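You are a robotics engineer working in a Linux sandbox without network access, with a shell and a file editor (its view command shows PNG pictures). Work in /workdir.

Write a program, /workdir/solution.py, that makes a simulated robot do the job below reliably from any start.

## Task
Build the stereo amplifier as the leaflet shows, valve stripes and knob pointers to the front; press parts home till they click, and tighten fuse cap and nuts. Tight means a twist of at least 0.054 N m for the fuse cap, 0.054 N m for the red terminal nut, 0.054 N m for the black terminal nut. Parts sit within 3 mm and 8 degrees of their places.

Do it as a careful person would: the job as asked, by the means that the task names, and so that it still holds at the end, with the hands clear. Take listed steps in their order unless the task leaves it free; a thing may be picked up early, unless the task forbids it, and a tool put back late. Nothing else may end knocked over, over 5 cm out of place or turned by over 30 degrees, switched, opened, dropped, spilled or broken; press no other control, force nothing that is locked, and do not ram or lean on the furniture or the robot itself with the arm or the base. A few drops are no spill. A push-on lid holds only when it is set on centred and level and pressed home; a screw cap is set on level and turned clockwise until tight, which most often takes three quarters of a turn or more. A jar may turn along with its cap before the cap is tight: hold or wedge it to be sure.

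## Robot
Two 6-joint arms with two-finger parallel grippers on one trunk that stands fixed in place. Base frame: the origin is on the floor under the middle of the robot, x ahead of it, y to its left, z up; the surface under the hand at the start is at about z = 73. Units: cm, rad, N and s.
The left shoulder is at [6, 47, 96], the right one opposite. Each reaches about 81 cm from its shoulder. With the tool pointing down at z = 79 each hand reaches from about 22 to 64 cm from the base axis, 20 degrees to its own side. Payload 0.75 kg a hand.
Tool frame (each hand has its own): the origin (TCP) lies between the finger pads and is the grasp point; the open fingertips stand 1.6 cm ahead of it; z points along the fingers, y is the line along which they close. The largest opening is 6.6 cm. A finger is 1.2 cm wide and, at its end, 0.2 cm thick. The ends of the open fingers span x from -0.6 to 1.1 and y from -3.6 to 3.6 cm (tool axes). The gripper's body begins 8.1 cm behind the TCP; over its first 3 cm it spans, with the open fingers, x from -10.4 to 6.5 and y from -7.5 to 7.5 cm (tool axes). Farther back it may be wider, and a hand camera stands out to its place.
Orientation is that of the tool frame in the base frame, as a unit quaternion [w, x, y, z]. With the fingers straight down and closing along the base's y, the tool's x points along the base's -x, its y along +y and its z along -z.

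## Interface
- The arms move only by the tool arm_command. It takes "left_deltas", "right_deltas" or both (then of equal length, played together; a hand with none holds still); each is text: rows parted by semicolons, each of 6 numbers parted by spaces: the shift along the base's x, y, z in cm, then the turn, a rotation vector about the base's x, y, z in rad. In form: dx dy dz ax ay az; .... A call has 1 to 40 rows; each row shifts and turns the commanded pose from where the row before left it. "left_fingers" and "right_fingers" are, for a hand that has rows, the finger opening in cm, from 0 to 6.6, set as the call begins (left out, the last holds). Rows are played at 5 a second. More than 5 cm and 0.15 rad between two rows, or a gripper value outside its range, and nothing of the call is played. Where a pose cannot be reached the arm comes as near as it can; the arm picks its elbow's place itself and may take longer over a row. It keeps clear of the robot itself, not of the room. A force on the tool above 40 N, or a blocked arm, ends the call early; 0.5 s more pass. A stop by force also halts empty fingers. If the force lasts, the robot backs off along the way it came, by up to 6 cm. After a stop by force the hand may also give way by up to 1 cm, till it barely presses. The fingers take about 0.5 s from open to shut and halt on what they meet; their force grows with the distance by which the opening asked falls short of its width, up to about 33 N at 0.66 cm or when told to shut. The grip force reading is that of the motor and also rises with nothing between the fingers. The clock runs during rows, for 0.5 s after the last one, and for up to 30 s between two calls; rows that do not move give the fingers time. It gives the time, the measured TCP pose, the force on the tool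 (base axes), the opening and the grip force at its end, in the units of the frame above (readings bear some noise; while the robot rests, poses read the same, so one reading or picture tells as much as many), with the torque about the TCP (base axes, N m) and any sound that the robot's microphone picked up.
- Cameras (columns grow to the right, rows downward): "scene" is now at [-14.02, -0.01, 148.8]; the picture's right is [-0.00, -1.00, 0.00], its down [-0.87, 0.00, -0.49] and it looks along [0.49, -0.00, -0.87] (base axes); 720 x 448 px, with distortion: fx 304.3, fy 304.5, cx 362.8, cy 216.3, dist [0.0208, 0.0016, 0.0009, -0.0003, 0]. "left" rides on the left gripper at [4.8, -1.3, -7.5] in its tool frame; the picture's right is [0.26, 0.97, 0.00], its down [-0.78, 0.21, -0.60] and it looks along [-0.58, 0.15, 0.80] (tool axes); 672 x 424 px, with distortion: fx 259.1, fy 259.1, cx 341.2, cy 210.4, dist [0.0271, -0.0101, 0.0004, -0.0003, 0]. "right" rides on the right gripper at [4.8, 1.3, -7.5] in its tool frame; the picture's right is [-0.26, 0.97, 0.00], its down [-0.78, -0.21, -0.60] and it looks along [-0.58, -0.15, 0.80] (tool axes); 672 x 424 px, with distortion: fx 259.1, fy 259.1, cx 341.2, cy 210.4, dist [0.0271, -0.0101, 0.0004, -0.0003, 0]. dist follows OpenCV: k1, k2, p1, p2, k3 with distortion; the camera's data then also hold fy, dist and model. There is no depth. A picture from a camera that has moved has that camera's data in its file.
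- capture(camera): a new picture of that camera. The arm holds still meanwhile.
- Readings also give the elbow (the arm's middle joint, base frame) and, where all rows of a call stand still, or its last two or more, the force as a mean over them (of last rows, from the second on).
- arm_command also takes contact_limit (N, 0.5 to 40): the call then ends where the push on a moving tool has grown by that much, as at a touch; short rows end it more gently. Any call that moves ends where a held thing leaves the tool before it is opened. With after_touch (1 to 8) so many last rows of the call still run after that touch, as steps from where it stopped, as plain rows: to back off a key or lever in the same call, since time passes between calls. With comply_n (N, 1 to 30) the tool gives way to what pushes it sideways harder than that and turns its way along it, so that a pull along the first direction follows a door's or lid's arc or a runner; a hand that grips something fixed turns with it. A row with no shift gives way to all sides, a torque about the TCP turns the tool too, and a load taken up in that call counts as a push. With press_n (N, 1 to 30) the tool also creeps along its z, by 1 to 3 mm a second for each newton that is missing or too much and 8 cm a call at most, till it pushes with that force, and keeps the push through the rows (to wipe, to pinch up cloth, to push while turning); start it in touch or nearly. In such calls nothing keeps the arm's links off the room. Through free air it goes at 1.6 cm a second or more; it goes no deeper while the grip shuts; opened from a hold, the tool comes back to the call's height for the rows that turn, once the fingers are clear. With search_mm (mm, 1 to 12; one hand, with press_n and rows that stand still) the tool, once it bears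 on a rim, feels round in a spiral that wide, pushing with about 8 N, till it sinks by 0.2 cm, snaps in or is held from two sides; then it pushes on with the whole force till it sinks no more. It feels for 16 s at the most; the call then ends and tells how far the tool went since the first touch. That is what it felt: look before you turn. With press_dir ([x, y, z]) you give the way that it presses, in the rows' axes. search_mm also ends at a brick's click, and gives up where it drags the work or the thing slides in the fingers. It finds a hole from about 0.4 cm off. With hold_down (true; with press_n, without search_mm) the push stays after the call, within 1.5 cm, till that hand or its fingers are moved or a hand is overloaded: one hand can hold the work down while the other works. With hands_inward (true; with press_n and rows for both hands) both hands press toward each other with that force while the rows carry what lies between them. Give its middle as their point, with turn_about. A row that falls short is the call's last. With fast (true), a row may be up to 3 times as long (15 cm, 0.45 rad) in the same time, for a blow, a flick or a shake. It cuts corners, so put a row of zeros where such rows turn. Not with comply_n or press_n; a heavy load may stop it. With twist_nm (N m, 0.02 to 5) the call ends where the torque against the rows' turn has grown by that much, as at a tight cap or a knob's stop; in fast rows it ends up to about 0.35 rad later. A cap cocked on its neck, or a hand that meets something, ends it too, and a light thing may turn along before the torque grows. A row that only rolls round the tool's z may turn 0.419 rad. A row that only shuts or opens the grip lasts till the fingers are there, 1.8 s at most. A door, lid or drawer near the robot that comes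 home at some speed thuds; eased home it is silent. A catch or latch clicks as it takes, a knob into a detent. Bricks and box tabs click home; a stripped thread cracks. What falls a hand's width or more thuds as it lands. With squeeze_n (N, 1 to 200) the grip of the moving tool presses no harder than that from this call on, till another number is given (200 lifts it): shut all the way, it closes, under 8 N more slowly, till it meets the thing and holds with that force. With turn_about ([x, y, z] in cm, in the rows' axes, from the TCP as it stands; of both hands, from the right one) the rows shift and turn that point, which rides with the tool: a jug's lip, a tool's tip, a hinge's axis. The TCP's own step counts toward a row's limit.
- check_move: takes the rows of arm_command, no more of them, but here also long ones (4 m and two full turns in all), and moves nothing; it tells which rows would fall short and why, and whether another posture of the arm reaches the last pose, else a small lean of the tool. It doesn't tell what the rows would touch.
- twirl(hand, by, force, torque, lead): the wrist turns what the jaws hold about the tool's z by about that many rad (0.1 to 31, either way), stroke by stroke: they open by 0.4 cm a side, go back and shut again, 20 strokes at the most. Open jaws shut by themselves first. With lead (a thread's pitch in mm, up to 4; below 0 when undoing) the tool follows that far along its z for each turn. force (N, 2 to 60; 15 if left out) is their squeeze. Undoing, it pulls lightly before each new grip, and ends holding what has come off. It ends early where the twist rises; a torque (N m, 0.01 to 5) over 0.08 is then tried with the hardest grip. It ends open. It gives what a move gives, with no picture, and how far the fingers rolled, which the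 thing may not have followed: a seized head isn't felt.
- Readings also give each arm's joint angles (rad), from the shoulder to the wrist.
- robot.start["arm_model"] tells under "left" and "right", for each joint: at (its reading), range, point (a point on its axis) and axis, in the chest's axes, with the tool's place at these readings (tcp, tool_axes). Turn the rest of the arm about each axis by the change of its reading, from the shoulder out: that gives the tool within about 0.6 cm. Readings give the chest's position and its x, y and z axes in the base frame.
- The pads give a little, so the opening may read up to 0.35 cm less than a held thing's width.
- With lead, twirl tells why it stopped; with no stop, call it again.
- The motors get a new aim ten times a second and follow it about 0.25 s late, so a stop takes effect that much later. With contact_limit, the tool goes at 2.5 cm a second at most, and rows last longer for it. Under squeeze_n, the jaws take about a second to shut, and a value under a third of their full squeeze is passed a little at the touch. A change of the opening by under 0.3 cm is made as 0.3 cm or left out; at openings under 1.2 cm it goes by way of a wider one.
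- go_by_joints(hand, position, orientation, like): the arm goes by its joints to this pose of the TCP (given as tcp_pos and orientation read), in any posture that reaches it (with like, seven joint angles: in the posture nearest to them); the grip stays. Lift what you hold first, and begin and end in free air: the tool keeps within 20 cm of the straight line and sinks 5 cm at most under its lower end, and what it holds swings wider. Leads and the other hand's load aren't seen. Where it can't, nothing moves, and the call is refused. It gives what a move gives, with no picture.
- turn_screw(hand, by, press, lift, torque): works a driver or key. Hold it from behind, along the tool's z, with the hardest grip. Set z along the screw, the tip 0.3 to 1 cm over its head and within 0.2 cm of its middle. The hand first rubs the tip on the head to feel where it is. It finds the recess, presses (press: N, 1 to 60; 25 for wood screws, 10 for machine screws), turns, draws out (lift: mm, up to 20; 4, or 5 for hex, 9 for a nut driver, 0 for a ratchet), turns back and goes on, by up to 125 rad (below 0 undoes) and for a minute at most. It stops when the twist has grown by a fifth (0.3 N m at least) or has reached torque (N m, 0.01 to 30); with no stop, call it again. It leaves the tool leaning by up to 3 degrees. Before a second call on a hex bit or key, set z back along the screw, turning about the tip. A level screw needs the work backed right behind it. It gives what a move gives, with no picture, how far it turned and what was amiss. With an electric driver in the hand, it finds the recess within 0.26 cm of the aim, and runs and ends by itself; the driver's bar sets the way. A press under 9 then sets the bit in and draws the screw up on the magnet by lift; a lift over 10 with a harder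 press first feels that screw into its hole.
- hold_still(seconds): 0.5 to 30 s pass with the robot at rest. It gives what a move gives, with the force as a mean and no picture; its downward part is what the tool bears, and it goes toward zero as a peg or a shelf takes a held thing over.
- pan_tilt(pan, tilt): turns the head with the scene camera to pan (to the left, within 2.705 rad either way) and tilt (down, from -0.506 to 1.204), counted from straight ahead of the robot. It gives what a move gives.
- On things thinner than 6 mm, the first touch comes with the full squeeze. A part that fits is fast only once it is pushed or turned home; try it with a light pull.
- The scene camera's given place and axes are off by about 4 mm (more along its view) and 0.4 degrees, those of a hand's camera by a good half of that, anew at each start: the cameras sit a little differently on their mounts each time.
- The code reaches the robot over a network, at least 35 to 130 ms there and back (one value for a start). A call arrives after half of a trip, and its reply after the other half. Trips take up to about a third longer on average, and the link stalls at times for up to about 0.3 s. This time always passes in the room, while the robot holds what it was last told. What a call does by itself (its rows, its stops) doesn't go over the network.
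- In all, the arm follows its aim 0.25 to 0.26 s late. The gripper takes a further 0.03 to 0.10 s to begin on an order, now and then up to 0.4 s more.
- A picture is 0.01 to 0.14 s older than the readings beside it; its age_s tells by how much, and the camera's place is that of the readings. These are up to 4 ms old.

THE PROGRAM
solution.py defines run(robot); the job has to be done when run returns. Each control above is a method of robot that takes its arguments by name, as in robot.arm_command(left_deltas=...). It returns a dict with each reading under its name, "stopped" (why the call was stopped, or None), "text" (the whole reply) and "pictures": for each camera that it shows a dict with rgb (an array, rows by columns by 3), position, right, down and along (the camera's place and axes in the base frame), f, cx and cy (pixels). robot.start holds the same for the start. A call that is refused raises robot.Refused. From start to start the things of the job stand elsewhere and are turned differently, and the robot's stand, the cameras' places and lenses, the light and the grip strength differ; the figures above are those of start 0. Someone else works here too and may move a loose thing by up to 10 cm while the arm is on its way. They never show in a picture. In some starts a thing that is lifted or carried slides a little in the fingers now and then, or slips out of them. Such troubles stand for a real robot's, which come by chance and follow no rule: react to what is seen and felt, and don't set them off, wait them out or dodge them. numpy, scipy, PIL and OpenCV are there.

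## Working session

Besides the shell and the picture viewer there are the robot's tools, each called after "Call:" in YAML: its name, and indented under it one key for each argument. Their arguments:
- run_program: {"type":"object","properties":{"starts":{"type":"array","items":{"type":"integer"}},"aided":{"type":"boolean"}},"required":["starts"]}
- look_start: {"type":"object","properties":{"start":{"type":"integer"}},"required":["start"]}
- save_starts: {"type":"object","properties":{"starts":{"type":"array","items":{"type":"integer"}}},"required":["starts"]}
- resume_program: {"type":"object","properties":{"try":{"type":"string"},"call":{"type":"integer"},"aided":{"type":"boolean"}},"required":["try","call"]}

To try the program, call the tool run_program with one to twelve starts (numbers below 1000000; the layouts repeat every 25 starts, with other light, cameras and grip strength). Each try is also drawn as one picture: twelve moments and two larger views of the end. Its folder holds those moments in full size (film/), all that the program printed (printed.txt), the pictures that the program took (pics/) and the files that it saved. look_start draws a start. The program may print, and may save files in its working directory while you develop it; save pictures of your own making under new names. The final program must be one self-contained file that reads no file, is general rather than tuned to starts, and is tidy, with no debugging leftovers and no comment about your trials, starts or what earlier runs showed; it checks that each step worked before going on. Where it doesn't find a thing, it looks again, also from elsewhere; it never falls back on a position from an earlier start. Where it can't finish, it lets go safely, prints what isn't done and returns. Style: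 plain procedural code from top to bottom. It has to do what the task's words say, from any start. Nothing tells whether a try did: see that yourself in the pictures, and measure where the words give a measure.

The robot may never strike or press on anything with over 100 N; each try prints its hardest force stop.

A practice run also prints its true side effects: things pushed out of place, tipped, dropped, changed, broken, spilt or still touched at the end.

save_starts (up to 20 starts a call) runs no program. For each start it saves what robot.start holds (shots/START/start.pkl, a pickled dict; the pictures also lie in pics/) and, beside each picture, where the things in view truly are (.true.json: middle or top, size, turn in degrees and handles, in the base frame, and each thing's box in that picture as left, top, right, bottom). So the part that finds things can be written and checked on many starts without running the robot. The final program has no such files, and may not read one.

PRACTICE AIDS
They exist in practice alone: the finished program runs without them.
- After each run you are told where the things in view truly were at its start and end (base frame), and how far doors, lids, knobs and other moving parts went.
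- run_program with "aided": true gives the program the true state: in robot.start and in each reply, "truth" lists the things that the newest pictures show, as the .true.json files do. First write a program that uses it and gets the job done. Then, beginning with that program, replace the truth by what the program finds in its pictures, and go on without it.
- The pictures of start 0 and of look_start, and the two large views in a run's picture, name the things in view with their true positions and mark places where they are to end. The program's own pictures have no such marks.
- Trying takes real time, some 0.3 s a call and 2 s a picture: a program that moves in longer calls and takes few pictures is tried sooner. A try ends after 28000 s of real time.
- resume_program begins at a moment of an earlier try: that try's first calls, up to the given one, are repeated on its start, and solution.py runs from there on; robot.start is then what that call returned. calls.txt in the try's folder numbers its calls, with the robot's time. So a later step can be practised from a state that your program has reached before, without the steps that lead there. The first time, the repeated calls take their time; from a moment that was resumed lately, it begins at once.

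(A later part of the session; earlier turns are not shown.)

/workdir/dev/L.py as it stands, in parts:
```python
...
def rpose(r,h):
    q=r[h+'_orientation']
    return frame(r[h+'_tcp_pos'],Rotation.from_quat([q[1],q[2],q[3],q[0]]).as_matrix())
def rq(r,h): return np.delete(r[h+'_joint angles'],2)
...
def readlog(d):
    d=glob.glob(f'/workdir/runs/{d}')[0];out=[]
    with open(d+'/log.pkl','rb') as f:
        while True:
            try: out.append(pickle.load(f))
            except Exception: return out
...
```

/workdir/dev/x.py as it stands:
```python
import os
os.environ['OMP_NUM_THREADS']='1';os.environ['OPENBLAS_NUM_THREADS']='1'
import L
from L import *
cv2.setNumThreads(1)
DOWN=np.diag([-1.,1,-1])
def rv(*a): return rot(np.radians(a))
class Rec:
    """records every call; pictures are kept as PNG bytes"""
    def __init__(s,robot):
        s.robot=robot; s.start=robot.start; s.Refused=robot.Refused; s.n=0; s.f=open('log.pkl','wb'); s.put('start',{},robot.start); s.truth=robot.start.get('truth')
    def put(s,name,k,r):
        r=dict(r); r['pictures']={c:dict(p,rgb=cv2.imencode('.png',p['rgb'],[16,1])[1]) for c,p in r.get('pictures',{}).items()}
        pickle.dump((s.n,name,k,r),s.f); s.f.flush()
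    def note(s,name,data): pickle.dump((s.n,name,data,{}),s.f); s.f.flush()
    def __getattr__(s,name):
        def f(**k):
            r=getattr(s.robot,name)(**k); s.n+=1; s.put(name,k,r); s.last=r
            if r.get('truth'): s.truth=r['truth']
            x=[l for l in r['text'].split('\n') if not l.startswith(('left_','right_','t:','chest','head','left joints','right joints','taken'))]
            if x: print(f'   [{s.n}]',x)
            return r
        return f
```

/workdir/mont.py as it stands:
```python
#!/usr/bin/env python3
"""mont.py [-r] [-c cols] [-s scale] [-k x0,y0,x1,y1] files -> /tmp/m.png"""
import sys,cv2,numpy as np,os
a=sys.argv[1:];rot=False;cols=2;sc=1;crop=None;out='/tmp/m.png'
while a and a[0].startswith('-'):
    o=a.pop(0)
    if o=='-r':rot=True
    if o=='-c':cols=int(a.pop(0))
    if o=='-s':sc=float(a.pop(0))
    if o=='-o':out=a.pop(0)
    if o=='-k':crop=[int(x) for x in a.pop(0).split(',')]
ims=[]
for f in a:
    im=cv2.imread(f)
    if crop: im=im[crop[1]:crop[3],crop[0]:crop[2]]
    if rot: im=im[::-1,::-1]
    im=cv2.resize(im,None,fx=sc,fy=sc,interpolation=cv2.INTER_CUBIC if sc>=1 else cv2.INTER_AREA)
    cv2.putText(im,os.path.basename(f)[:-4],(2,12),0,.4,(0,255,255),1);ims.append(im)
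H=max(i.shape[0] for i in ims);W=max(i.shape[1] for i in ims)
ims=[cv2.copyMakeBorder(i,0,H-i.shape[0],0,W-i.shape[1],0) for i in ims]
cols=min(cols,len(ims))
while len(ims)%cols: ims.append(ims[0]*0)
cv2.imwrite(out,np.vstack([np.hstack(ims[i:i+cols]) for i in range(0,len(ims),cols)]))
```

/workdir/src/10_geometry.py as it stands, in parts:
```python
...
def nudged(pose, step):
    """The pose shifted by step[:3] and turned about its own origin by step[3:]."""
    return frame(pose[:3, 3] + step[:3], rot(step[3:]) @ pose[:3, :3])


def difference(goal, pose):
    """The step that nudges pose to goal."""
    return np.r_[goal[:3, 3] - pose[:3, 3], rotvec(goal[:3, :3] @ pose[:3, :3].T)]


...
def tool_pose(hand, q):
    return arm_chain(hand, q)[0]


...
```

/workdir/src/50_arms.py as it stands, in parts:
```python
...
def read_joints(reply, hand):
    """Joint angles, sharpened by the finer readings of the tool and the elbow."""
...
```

Call:
run_program:
  starts: [12,4]
  aided: true

```text
start 12: the program ran to its end; ended at 211 s after 167 calls; force stops 0; side effects: none; picture: runs/007_start12/film.png
truly, at the start (base frame, cm): cartridge fuse middle [60.7, -35.5, 75.6], turned -90.0 degrees; output valve middle [60.7, 39.0, 78.9], turned -115.0 degrees; rectifier valve middle [60.7, 24.0, 79.4], turned -70.0 degrees; output valve middle [60.7, 31.5, 78.9], turned -55.0 degrees; small driver valve middle [60.7, -23.0, 77.3], turned -75.0 degrees; valve shield middle [39.3, -4.3, 75.4], turned -94.0 degrees; smoothing capacitor middle [44.0, 20.1, 75.5], turned 16.0 degrees; output transformer middle [40.8, 41.4, 76.6], turned 38.0 degrees; pointer knob middle [42.7, 33.5, 75.0], turned -50.0 degrees; small driver valve middle [60.7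, -29.5, 77.3], turned -120.0 degrees; valve shield middle [56.3, -33.3, 75.4], turned 22.0 degrees; smoothing capacitor middle [51.7, 22.5, 76.9], turned -90.0 degrees; output transformer middle [58.9, -47.6, 76.0], turned -101.0 degrees; pointer knob middle [42.7, 25.5, 75.0], turned -145.0 degrees; red terminal nut middle [39.8, -29.9, 74.8], turned 159.0 degrees; black terminal nut middle [35.7, -42.2, 74.8], turned 112.0 degrees
truly, at the end (base frame, cm): output valve middle [60.7, 39.0, 78.9], turned -115.0 degrees; rectifier valve middle [60.7, 24.0, 79.4], turned -70.0 degrees; output valve middle [60.7, 31.5, 78.9], turned -55.0 degrees; small driver valve middle [60.7, -23.0, 77.3], turned -75.0 degrees; valve shield middle [39.3, -4.3, 75.4], turned -94.0 degrees; smoothing capacitor middle [44.0, 20.1, 75.5], turned 16.0 degrees; output transformer middle [40.8, 41.4, 76.6], turned 38.0 degrees; pointer knob middle [42.7, 33.5, 75.0], turned -50.0 degrees; small driver valve middle [60.7, -29.5, 77.3], turned -120.0 degrees; valve shield middle [56.3, -33.3, 75.4], turned 22.0 degrees; smoothing capacitor middle [51.7, 22.5, 76.9], turned -90.0 degrees; output transformer middle [58.9, -47.6, 76.0], turned -101.0 degrees; pointer knob middle [42.7, 25.5, 75.0], turned -145.0 degrees; red terminal nut middle [39.8, -29.9, 74.8], turned 159.0 degrees; black terminal nut middle [35.7, -42.2, 74.8], turned 112.0 degrees; fuse cap middle [44.0, -20.7, 75.0], turned 162.0 degrees
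6  0.8 -1.2 |  1.2 -0.5 -0.8 |  1.5 -0.7  2.1 |  0.6  0.5  0.6 | -3.0  1.4 -1.0 | -1.4  0.9 -2.8 | -0.8 -0.0 -0.7
 2.5 -3.5  2.2 |  0.4  0.3 -2.9 |  0.2  0.8 -3.8 |  0.4 -0.9  1.7 |  2.2 -1.6  1.8 | -0.1  0.6 -0.2 |  1.0 -0.7 -0.3
-3.2  0.3 -0.6 | -1.5  0.3 -1.9 |  1.5 -1.8  4.8 | -0.3  0.8 -0.2 | -1.7  0.0 -3.2 |  1.0 -1.8  3.1 | -0.1  0.5  0.4
 0.0 -1.1  2.4 | -0.2 -0.3  0.3 | -0.5 -0.1  0.1 |  0.1 -0.0  0.0 | -0.5 -0.1 -0.6 | -1.3  0.3 -1.5 |  0.7 -0.4  3.4
[[  7.937 -30.891  -7.056 -53.797 -22.625  42.388]
 [ 10.598  16.711   4.78  -50.797 -12.56   54.388]]
right 85 0.77 [-6.38 -3.47  0.28 -0.86 -0.44  1.44]
right 87 0.73 [ 0.05 -0.24 -0.01  0.06  0.12  0.04]
right 89 0.75 [ 0.04  0.25  0.1   0.04 -0.19  0.01]
no [ 52.815 -12.321  91.2  ]
right 91 0.72 [-0.15 -0.13  0.23 -0.1  -0.06 -0.07]
no [ 49.815 -12.321  92.2  ]
right 93 0.75 [ 0.26 -0.12 -0.35 -0.03 -0.02  0.02]
right 95 0.71 [ 0.2   0.33 -0.04  0.07 -0.01 -0.03]
right 97 0.72 [-0.17  0.19  0.39 -0.11 -0.06  0.03]
right 99 0.80 [-0.53 -0.32 -0.47  0.05  0.02  0.06]
right 101 0.67 [-0.24 -0.01  0.14 -0.07 -0.02  0.04]
[ 0.009  0.    -0.001 -0.017  0.002 -0.018  0.047  0.03  -0.068  0.     0.001 -0.    -0.379 -0.476  0.001 -0.     0.002  0.001]
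-3.1 -2.4 -9.7 | -2.6 -3.9 -7.5 | -3.6  0.4 -4.4 |  2.1 -0.2 -0.3 | -0.4 -2.2 -2.4 | -2.2  0.5 -2.5 |  0.4 -0.2  0.3
-1.8  2.4 -0.6 | -0.1  2.0  0.4 | -0.2  1.7  0.2 | -0.2  1.4  0.7 |  0.9 -0.3  0.3 | -0.9  0.6  1.1 |  0.1  0.8  1.4
 0.3 -1.6 -0.1 |  0.9 -0.3 -0.0 | -0.0  1.1 -0.1 |  0.8 -1.2  0.8 |  0.5  1.0  1.7 | -0.4 -1.0 -1.8 | -0.3  0.6 -0.1
-0.1 -2.4 -0.9 | -0.3  0.1  0.6 | -0.1  0.4 -0.2 | -1.1  0.0 -2.2 | -1.8 -1.4 -2.9 |  0.2 -0.2 -0.4 |  1.1 -0.7 -1.2
 1.5  1.2  4.4 |  0.6  0.5 -0.1 |  0.5 -0.1  1.8 |  0.2 -0.2  0.3 |  0.3 -0.9 -0.8 |  0.4  0.6  2.2 |  0.9  0.4  1.0
-1.0  1.6  0.1 | -0.6  1.3  1.7 | -1.4  0.7 -1.0 | -0.5  0.5 -0.7 | -1.6 -1.6 -1.3 |  1.0  0.2  0.3 | -1.6  0.7 -0.2
 0.8  3.5  2.2 |  2.5  0.6  0.6 |  2.6  0.8  1.5 |  0.4  0.1 -1.2 |  1.7  0.5  2.9 |  0.8  2.1  0.9 | -0.8 -0.6 -1.9
-1.1  0.7  0.1 |  0.5  0.1 -0.4 | -0.8 -0.5 -0.9 | -0.4 -0.0 -1.5 |  0.2 -0.9  1.2 |  0.9 -0.2  1.6 | -0.1  0.8  0.6
[[ -2.267 -28.836 -23.279  -8.863   4.526   5.226]
 [  4.948  12.577  -9.603  -0.424  13.09   10.748]]
no [45.  6. 98.]
no [45.  6. 98.]
no [45.  6. 98.]
no [45.  6. 98.]
no [45.  6. 98.]
no [45.  6. 98.]
no [45.  6. 98.]
no [45.  6. 98.]
no [45.  6. 98.]
no [45.  6. 98.]
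no [45.  6. 98.]
no [45.  6. 98.]
no [45.  6. 98.]
no [45.  6. 98.]

start 4: the program crashed; ended at 164 s after 122 calls; force stops 0; side effects: none; picture: runs/007_start4/film.png
truly, at the start (base frame, cm): cartridge fuse middle [55.7, -35.5, 75.6], turned -90.0 degrees; output valve middle [55.7, 39.0, 78.9], turned -115.0 degrees; rectifier valve middle [55.7, 24.0, 79.4], turned -70.0 degrees; output valve middle [55.7, 31.5, 78.9], turned -55.0 degrees; small driver valve middle [55.7, -23.0, 77.3], turned -75.0 degrees; valve shield middle [34.8, -9.9, 75.4], turned -137.0 degrees; smoothing capacitor middle [35.4, 4.4, 75.5], turned 72.0 degrees; output transformer middle [46.5, 44.5, 76.6], turned 90.0 degrees; pointer knob middle [36.6, 32.0, 75.0], turned 175.0 degrees; small driver valve middle [55.7, -29.5, 77.3], turned -120.0 degrees; valve shield middle [35.2, -19.5, 75.4], turned -57.0 degrees; smoothing capacitor middle [44.9, 22.1, 75.5], turned -69.0 degrees; output transformer middle [64.4, -40.7, 76.3], turned 0.0 degrees; pointer knob middle [37.7, 25.5, 75.0], turned -145.0 degrees; red terminal nut middle [51.4, -34.0, 74.8], turned 66.0 degrees; black terminal nut middle [34.0, -48.1, 73.8], turned 135.0 degrees
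truly, at the end (base frame, cm): output valve middle [55.7, 39.0, 78.9], turned -115.0 degrees; rectifier valve middle [55.7, 24.0, 79.4], turned -70.0 degrees; output valve middle [55.7, 31.5, 78.9], turned -55.0 degrees; small driver valve middle [55.7, -23.0, 77.3], turned -75.0 degrees; valve shield middle [34.8, -9.9, 75.4], turned -137.0 degrees; smoothing capacitor middle [35.4, 4.4, 75.5], turned 72.0 degrees; output transformer middle [46.5, 44.5, 76.6], turned 90.0 degrees; pointer knob middle [36.6, 32.0, 75.0], turned 175.0 degrees; small driver valve middle [55.7, -29.5, 77.3], turned -120.0 degrees; valve shield middle [35.2, -19.5, 75.4], turned -57.0 degrees; smoothing capacitor middle [44.9, 22.1, 75.5], turned -69.0 degrees; output transformer middle [64.4, -40.7, 76.3], turned 0.0 degrees; pointer knob middle [37.7, 25.5, 75.0], turned -145.0 degrees; red terminal nut middle [51.4, -34.0, 74.8], turned 66.0 degrees; black terminal nut middle [34.0, -48.1, 73.8], turned 135.0 degrees; fuse cap middle [51.1, -28.1, 75.0], turned 83.0 degrees
1  0.7 -3.6 | -2.1  1.8 -2.7 |  0.0 -1.0  1.6 | -2.3 -1.5 -1.0 | -1.2 -0.2  1.3
-1.4 -1.7  3.3 | -1.9 -1.5 -1.1 |  0.0 -2.0 -0.5 |  0.9 -1.9  1.8 | -1.0  2.0 -2.2 | -0.8  0.2 -1.2 |  2.2 -2.9  4.6
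-1.9 -1.4 -3.5 | -0.8  0.5  2.0 | -0.7  0.0  0.8 |  0.4 -1.0 -0.5 |  1.0 -0.5  1.0 |  0.3 -0.1  0.7 | -1.2  2.2 -1.8
-0.5  0.2  1.5 | -1.1  0.8  1.8 | -1.5  0.9 -1.2 | -1.9 -0.4  0.8 | -1.3  0.2  1.0 | -1.4  0.4  0.2 |  2.3  0.6  0.6
-2.8  1.9 -0.4 |  0.5 -0.4 -0.2 |  2.1  0.5  0.7 | -0.3 -1.2  1.5 | -0.6  1.1 -2.8 |  0.1 -0.6  0.2 |  0.1 -0.3  0.3
 1.6 -2.9 -3.0 |  1.6 -1.8 -1.6 | -0.4 -1.0  0.8 |  2.0 -2.4  0.2 | -0.6  0.4 -1.9 | -0.0 -0.5 -0.3 | -0.2 -0.7 -0.1
-1.4 -0.1  0.7 |  1.0 -0.8  1.0 | -3.0  1.3 -4.1 | -0.4 -0.9  0.4 | -1.2  0.2 -1.3 |  1.3 -0.0  1.0 |  1.5 -0.8  2.5
-0.2 -0.9  6.7 | -1.8 -0.8  1.4 | -0.5 -0.7  1.4 | -0.0 -0.2 -2.2 |  0.2 -1.7  3.1 | -0.3 -0.1 -1.6 | -0.0 -0.6  0.7
[[  4.824 -17.3   -10.112 -91.424 -25.058  71.801]
 [ 12.504  25.47   -0.008 -67.424 -19.838  83.801]]
right 93 0.81 [ 3.85 -9.82  2.13 -0.42  1.66 -2.32]
right 95 0.75 [-0.24 -0.08  0.03  0.07  0.07 -0.16]
right 97 0.78 [-0.99  0.86 -0.16 -0.19 -0.26  0.  ]
right 99 0.82 [ 1.17 -0.27  0.19 -0.04  0.22 -0.03]
right 101 0.72 [ 0.57  0.15  0.34 -0.   -0.02 -0.07]
right 103 0.81 [-0.3  -0.06 -0.2  -0.05  0.06 -0.05]
right 105 0.75 [-0.22  0.25 -0.36  0.02 -0.04  0.06]
right 107 0.69 [ 0.14  0.49 -0.18  0.16 -0.01 -0.04]
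right 109 0.75 [ 0.14  0.11  0.11  0.09 -0.01 -0.07]
right 111 0.74 [-0.27 -0.25 -0.39  0.04  0.06 -0.04]
right 113 0.74 [ 0.01 -0.17  0.05  0.06  0.02 -0.02]
[-0.011  0.006  0.004  0.021  0.021  0.028 -0.103 -0.1   -0.132  0.001  0.002  0.     0.326 -0.68  -0.005  0.001 -0.008 -0.001]
-2.4 -3.6 -9.3 | -4.2 -1.9 -7.7 | -2.3 -0.5 -1.7 |  1.3  0.4  0.9 | -0.2 -1.2 -2.3 | -0.1  0.7  1.6 | -0.9  0.5 -0.9
Traceback (most recent call last):
  File "solution.py", line 28, in run
    drive(h,[joints_for(h,G)],pace=.4);o.append('%4.1f %4.1f %4.1f'%tuple(difference(true_tool(h),G)[:3]*10))
    ~~~~~^^^^^^^^^^^^^^^^^^^^^^^^^^^^^
  File "/workdir/src/50_arms.py", line 95, in drive
    moving, forward = np.abs(q - before) > 4e-4, (q > before).astype(int)
                             ~~^~~~~~~~
TypeError: unsupported operand type(s) for -: 'NoneType' and 'float'
```

```bash
cd /workdir && cat runs/007_start12/printed.txt; cd runs/007_start12/pics; f=($(ls *right.png | tail -14)); ../../../mont.py -r -c 3 -s 1.4 -k 170,0,500,330 ${f[0]} ${f[2]} ${f[4]} ${f[7]} ${f[9]} ${f[10]}
```

```text
0.6902352356620497 [52.815 -0.321 79.2  ] [0.    0.    0.004] 2.230722024
no [49.815  9.679 94.2  ]
left 6 0.74 [-13.25 -18.51  -4.41   2.51  -7.29  -3.21]
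left 8 0.74 [-2.05  0.43 -0.4  -0.01  0.49  0.16]
no [52.815 11.679 91.2  ]
left 10 0.66 [-0.88  0.24  0.64 -0.23 -0.04  0.22]
no [49.815 11.679 92.2  ]
left 12 0.73 [-2.79  0.96 -0.69  0.05 -0.23 -0.09]
left 14 0.62 [ 0.23 -0.03  0.13 -0.07 -0.11  0.04]
left 16 0.73 [-0.01 -0.39  0.39 -0.1  -0.02  0.03]
no [58.815 27.679 95.2  ]
left 18 0.69 [-0.35 -0.2   0.63 -0.19  0.03 -0.01]
[ 0.03   0.004  0.003 -0.107 -0.071 -0.022 -0.13  -0.071  0.344  0.002 -0.005  0.    -1.963 -0.902  0.089  0.001 -0.004 -0.002]
-1.7  2.1 -4.4 | -2.8  0.9 -6.1 | -2.2  1.0 -5.2 | -2.1  0.9 -2.2 |  1.6 -2.0  0.2 | -0.4 -0.1 -1.1 | -0.9  0.3 -0.9
-3.4 -1.2  3.3 | -4.9  0.8 -1.2 | -2.5  1.6 -3.6 | -0.9  1.3 -2.6 |  0.2 -1.4  8.4 |  0.3  0.2  0.6 |  0.2  0.2 -0.5
-1.4  1.0 -7.4 |  0.2 -0.3  1.6 | -0.5  0.8 -3.8 |  0.0  0.2  2.8 |  1.9 -2.3  2.6 | -1.5  1.1 -3.6 |  1.1 -1.8  1.3
-2.4 -0.6 -0.8 | -1.6  1.1  0.7 | -2.3  1.0  1.1 | -3.5  1.5 -3.6 |  1.0 -2.4  3.9 | -1.3  0.9 -2.6 | -2.7  0.4 -0.4
-1.6  0.8 -1.2 |  1.2 -0.5 -0.8 |  1.5 -0.7  2.1 |  0.6  0.5  0.6 | -3.0  1.4 -1.0 | -1.4  0.9 -2.8 | -0.8 -0.0 -0.7
 2.5 -3.5  2.2 |  0.4  0.3 -2.9 |  0.2  0.8 -3.8 |  0.4 -0.9  1.7 |  2.2 -1.6  1.8 | -0.1  0.6 -0.2 |  1.0 -0.7 -0.3
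-3.2  0.3 -0.6 | -1.5  0.3 -1.9 |  1.5 -1.8  4.8 | -0.3  0.8 -0.2 | -1.7  0.0 -3.2 |  1.0 -1.8  3.1 | -0.1  0.5  0.4
 0.0 -1.1  2.4 | -0.2 -0.3  0.3 | -0.5 -0.1  0.1 |  0.1 -0.0  0.0 | -0.5 -0.1 -0.6 | -1.3  0.3 -1.5 |  0.7 -0.4  3.4
[[  7.937 -30.891  -7.056 -53.797 -22.625  42.388]
 [ 10.598  16.711   4.78  -50.797 -12.56   54.388]]
right 85 0.77 [-6.38 -3.47  0.28 -0.86 -0.44  1.44]
right 87 0.73 [ 0.05 -0.24 -0.01  0.06  0.12  0.04]
right 89 0.75 [ 0.04  0.25  0.1   0.04 -0.19  0.01]
no [ 52.815 -12.321  91.2  ]
right 91 0.72 [-0.15 -0.13  0.23 -0.1  -0.06 -0.07]
no [ 49.815 -12.321  92.2  ]
right 93 0.75 [ 0.26 -0.12 -0.35 -0.03 -0.02  0.02]
right 95 0.71 [ 0.2   0.33 -0.04  0.07 -0.01 -0.03]
right 97 0.72 [-0.17  0.19  0.39 -0.11 -0.06  0.03]
right 99 0.80 [-0.53 -0.32 -0.47  0.05  0.02  0.06]
right 101 0.67 [-0.24 -0.01  0.14 -0.07 -0.02  0.04]
[ 0.009  0.    -0.001 -0.017  0.002 -0.018  0.047  0.03  -0.068  0.     0.001 -0.    -0.379 -0.476  0.001 -0.     0.002  0.001]
-3.1 -2.4 -9.7 | -2.6 -3.9 -7.5 | -3.6  0.4 -4.4 |  2.1 -0.2 -0.3 | -0.4 -2.2 -2.4 | -2.2  0.5 -2.5 |  0.4 -0.2  0.3
-1.8  2.4 -0.6 | -0.1  2.0  0.4 | -0.2  1.7  0.2 | -0.2  1.4  0.7 |  0.9 -0.3  0.3 | -0.9  0.6  1.1 |  0.1  0.8  1.4
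 0.3 -1.6 -0.1 |  0.9 -0.3 -0.0 | -0.0  1.1 -0.1 |  0.8 -1.2  0.8 |  0.5  1.0  1.7 | -0.4 -1.0 -1.8 | -0.3  0.6 -0.1
-0.1 -2.4 -0.9 | -0.3  0.1  0.6 | -0.1  0.4 -0.2 | -1.1  0.0 -2.2 | -1.8 -1.4 -2.9 |  0.2 -0.2 -0.4 |  1.1 -0.7 -1.2
 1.5  1.2  4.4 |  0.6  0.5 -0.1 |  0.5 -0.1  1.8 |  0.2 -0.2  0.3 |  0.3 -0.9 -0.8 |  0.4  0.6  2.2 |  0.9  0.4  1.0
-1.0  1.6  0.1 | -0.6  1.3  1.7 | -1.4  0.7 -1.0 | -0.5  0.5 -0.7 | -1.6 -1.6 -1.3 |  1.0  0.2  0.3 | -1.6  0.7 -0.2
 0.8  3.5  2.2 |  2.5  0.6  0.6 |  2.6  0.8  1.5 |  0.4  0.1 -1.2 |  1.7  0.5  2.9 |  0.8  2.1  0.9 | -0.8 -0.6 -1.9
-1.1  0.7  0.1 |  0.5  0.1 -0.4 | -0.8 -0.5 -0.9 | -0.4 -0.0 -1.5 |  0.2 -0.9  1.2 |  0.9 -0.2  1.6 | -0.1  0.8  0.6
[[ -2.267 -28.836 -23.279  -8.863   4.526   5.226]
 [  4.948  12.577  -9.603  -0.424  13.09   10.748]]
no [45.  6. 98.]
no [45.  6. 98.]
no [45.  6. 98.]
no [45.  6. 98.]
no [45.  6. 98.]
no [45.  6. 98.]
no [45.  6. 98.]
no [45.  6. 98.]
no [45.  6. 98.]
no [45.  6. 98.]
no [45.  6. 98.]
no [45.  6. 98.]
no [45.  6. 98.]
no [45.  6. 98.]
```

View /tmp/m.png

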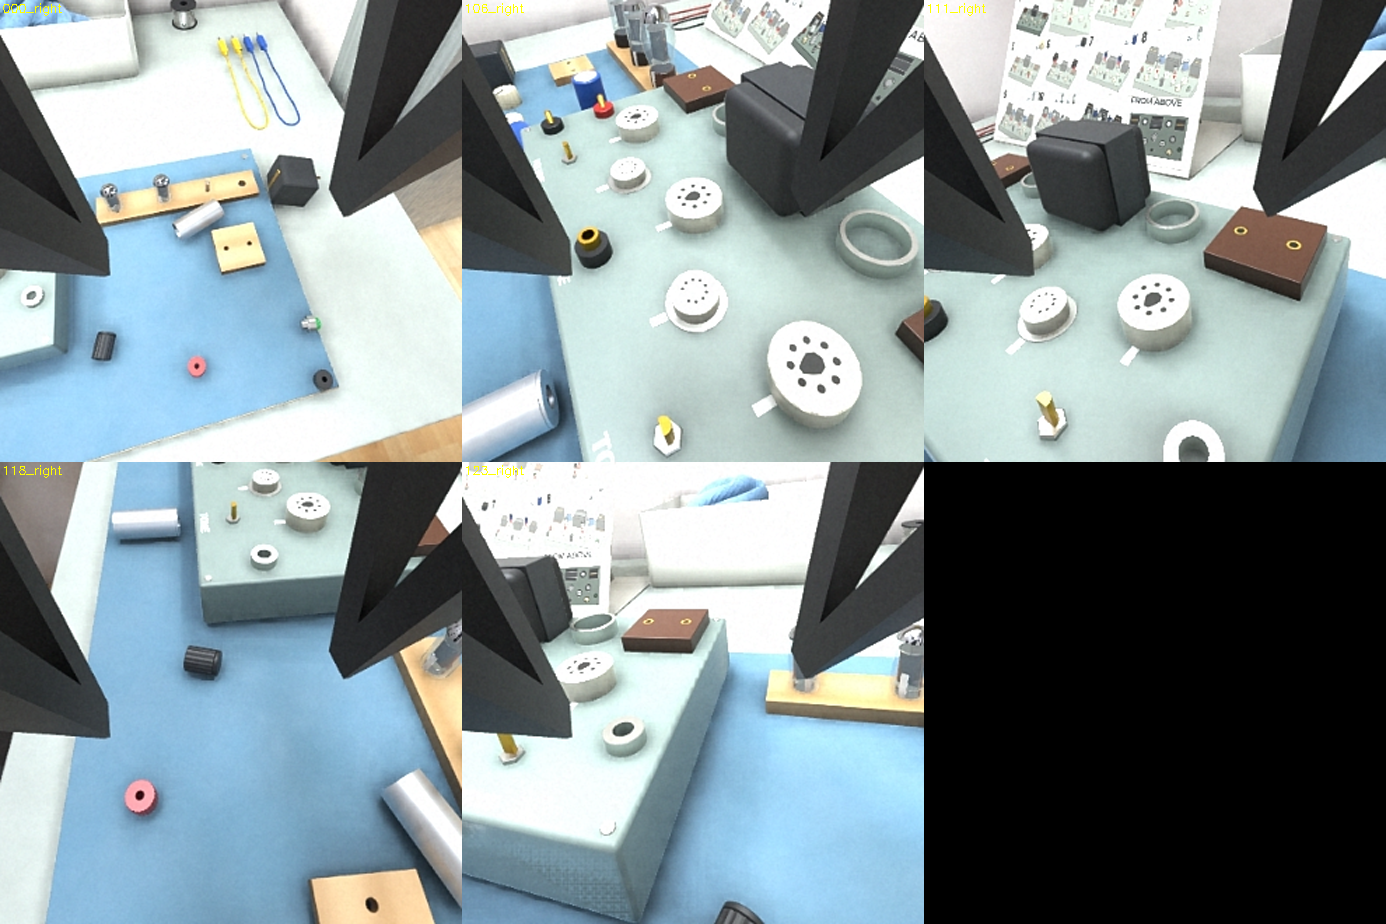

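```bash
cd /workdir/dev
python3 - <<'E'
from L import *
for s in (4,12):
  L=pickle.load(open(f'/workdir/runs/005_start{s}/log.pkl','rb'))
  h='left'
  G=[e for e in L if e[0]=='go' and e[1]==h]
  E=[]
  for e in G:
    T=tool_pose(h,e[2]);d=difference(rpose(e[4],h),T);E.append(np.r_[d[:3]*10,T[:3,:3].T@d[3:]*1e3])
  E=np.array(E)
  for i in range(0,len(E)-10,25): print(s,i,E[i:i+25].mean(0).round(1),E[i:i+25].std(0).round(1))
L=readlog('007_start4');h='left'
T=tool_pose(h,read_joints(L[0][3],h))
for e in L:
    if e[1]=='arm_command' and 'left_deltas' in e[2]:
        rows=[np.array(r.split(),float) for r in e[2]['left_deltas'].split(';')]
        for r in rows: T=nudged(T,r)
        d=difference(rpose(e[3],h),T)
        if len(rows)>4 and e[0]<70: print(e[0],len(rows),np.r_[d[:3]*10,T[:3,:3].T@d[3:]*1e3].round(1),rq(e[3],h)[2:5])
E
```

```text
4 0 [-0.5  0.   1.9 14.5 12.7 -0. ] [2.9 1.1 5.1 5.  7.6 3.1]
4 25 [-1.5  0.4  1.4 17.4 12.5 -0.7] [ 2.1  1.4  7.1  6.2 17.   4.2]
4 50 [-1.6  0.9 -4.  27.   9.5 -0.6] [ 1.4  1.3 11.8 23.6 15.1 11. ]
4 75 [-1.   1.8 -7.  20.  12.3  1.1] [ 1.4  1.4 13.8 25.2 18.6 11.1]
4 100 [-1.1  0.3 -0.9 17.2  2.1  0.7] [ 1.6  2.1 11.7 20.  22.2  7.5]
4 125 [-0.8 -0.3  0.6 18.2 -5.2 -1.4] [ 1.2  1.4 10.6 27.2 19.4  7.4]
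4 150 [ -1.2  -0.8   4.4  17.1 -14.6  -1.2] [ 1.6  1.   8.2 20.6 22.2  6. ]
4 175 [ -0.7  -0.1   4.1  23.7 -15.3  -3.6] [ 1.6  1.5  8.4 22.7 20.9  5.3]
12 0 [ 0.2  0.3  1.8 14.9 11.6 -1.6] [3.1 1.5 4.7 3.3 7.9 3.6]
12 25 [-1.   0.2  1.  16.5 10.3 -0.6] [ 2.4  1.3  9.6 14.3 19.   4.5]
12 50 [-1.1  1.5 -7.3 12.2 16.3 -2.5] [ 1.4  1.3 13.4 20.4 20.7  6.6]
12 75 [-0.9  1.6 -9.7 25.7 15.9 -0. ] [ 1.1  1.3 15.5 19.2 21.9 10.9]
12 100 [-1.2  0.2 -3.6 13.4  3.8  3.1] [ 1.9  1.5 11.9 22.8 20.8  7.6]
12 125 [ -1.7   0.4   2.9  16.9 -12.3   0.2] [ 1.9  1.3  8.8 22.  20.7  6.3]
12 150 [-1.7  0.8 -1.  20.4 -6.4 -0.3] [ 1.8  1.3 10.2 27.3 22.2  6.1]
1 12 [ 0.9 -2.4  8.5 15.9  2.9 -6. ] [1.976 0.01  1.602]
5 11 [  0.2   1.2   6.4  17.4   1.1 -10. ] [0.803 0.01  1.587]
7 7 [ -2.8   0.7 -15.4  52.7  31.4 -14.8] [1.126 0.23  1.244]
9 9 [  1.1   0.5 -11.8  66.4 -19.  -13.8] [1.143 0.042 1.471]
11 22 [-2.5 -1.   5.2  6.9 -9.9  2.8] [0.648 0.18  1.737]
13 12 [ -2.3   1.4  -9.6  26.9  35.  -16.9] [1.728 0.274 0.627]
15 11 [-0.9  0.3  6.2 35.2 -7.6 -3.2] [ 0.384 -0.208  2.049]
17 14 [-2.4 -1.7 -6.9  4.9 29.1  6.4] [1.422 0.051 1.379]
19 7 [ -0.3   0.3  -2.2 -12.2  12.6  -0.4] [1.614 0.173 1.374]
21 20 [ -1.4   0.7  -1.7  60.8  -3.5 -13.5] [1.787 0.044 1.225]
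23 10 [ -1.7  -1.9   5.8  27.4 -27.   -5.5] [0.906 0.021 1.651]
25 20 [-0.4  1.4 -2.2 14.8 25.1 -1.8] [ 2.089 -0.154  0.407]
27 10 [-3.   1.5  5.5 30.4 -4.2 -7. ] [1.279 0.208 1.267]
35 10 [ -0.1   1.4 -11.4  -2.4  26.7   9.6] [ 1.555 -0.323  0.803]
51 8 [ -4.3  -0.2 -10.9  42.6  28.3  -8.5] [1.599 0.344 0.852]
60 5 [-4.6 -0.1 12.1 23.6 -8.1  3.7] [1.709 0.572 0.665]
67 7 [-2.5  3.2  6.  22.9 -2.1 -4.7] [1.009 0.056 1.29 ]
```

```bash
cd /workdir && ls -la . src dev runs && wc -l src/* dev/*.py
```

```text
.:
total 48
drwxr-xr-x  8 agent agent 4096 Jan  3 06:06 .
drwxr-xr-x 22 root  root  4096 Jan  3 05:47 ..
drwxr-xr-x  3 agent agent 4096 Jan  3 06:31 dev
-rwxr-xr-x  1 agent agent 1014 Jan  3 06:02 mont.py
drwxr-xr-x  2 agent agent 4096 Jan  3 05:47 pics
drwxr-xr-x 13 agent agent 4096 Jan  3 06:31 runs
drwxr-xr-x 22 agent agent 4096 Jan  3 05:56 shots
-rw-r--r--  1 agent agent 2003 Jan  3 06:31 solution.py
drwxr-xr-x  2 agent agent 4096 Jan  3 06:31 src
drwxr-xr-x  3 agent agent 4096 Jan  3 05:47 start0
-rw-r--r--  1 agent agent  533 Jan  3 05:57 tab.py

dev:
total 292
drwxr-xr-x 3 agent agent   4096 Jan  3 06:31 .
drwxr-xr-x 8 agent agent   4096 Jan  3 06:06 ..
-rw-r--r-- 1 agent agent 226833 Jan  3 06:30 D.pkl
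-rw-r--r-- 1 agent agent   1676 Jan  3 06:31 L.py
-rw-r--r-- 1 agent agent   1864 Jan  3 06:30 P.pkl
drwxr-xr-x 2 agent agent   4096 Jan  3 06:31 __pycache__
-rw-r--r-- 1 agent agent    578 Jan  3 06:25 arm.py
-rw-r--r-- 1 agent agent   2136 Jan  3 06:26 arm2.py
-rw-r--r-- 1 agent agent   1636 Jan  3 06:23 ba.py
-rw-r--r-- 1 agent agent   5756 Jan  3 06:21 ch.py
-rw-r--r-- 1 agent agent   1219 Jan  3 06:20 crops.py
-rw-r--r-- 1 agent agent   1065 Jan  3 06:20 crops2.py
-rw-r--r-- 1 agent agent   1444 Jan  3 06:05 kin0.py
-rw-r--r-- 1 agent agent    503 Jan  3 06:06 kin1.py
-rw-r--r-- 1 agent agent    458 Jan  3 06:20 kin2.py
-rw-r--r-- 1 agent agent   1238 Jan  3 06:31 old.py
-rw-r--r-- 1 agent agent   1140 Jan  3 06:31 x.py

runs:
total 52
drwxr-xr-x 13 agent agent 4096 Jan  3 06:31 .
drwxr-xr-x  8 agent agent 4096 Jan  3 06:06 ..
drwxr-xr-x  3 agent agent 4096 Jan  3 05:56 002_start1
drwxr-xr-x  4 agent agent 4096 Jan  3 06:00 003_start0
drwxr-xr-x  4 agent agent 4096 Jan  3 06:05 004_start1
drwxr-xr-x  4 agent agent 4096 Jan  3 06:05 004_start2
drwxr-xr-x  4 agent agent 4096 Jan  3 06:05 004_start3
drwxr-xr-x  4 agent agent 4096 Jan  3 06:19 005_start0
drwxr-xr-x  4 agent agent 4096 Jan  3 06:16 005_start12
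drwxr-xr-x  4 agent agent 4096 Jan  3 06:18 005_start4
drwxr-xr-x  4 agent agent 4096 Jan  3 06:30 006_start4
drwxr-xr-x  4 agent agent 4096 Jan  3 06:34 007_start12
drwxr-xr-x  4 agent agent 4096 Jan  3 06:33 007_start4

src:
total 52
drwxr-xr-x 2 agent agent  4096 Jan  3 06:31 .
drwxr-xr-x 8 agent agent  4096 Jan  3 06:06 ..
-rw-r--r-- 1 agent agent   131 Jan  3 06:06 00_head.py
-rw-r--r-- 1 agent agent  3629 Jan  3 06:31 10_geometry.py
-rw-r--r-- 1 agent agent  2633 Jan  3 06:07 20_camera.py
-rw-r--r-- 1 agent agent 10283 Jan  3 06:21 30_solids.py
-rw-r--r-- 1 agent agent  3142 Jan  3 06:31 40_bench.py
-rw-r--r-- 1 agent agent  4823 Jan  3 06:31 50_arms.py
-rw-r--r-- 1 agent agent  6915 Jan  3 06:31 55_locate.py
    7 src/00_head.py
  102 src/10_geometry.py
   56 src/20_camera.py
  197 src/30_solids.py
   51 src/40_bench.py
  107 src/50_arms.py
  139 src/55_locate.py
   33 dev/L.py
   13 dev/arm.py
   34 dev/arm2.py
   28 dev/ba.py
   80 dev/ch.py
   24 dev/crops.py
   18 dev/crops2.py
   33 dev/kin0.py
   10 dev/kin1.py
    9 dev/kin2.py
   22 dev/old.py
   23 dev/x.py
  986 total
```

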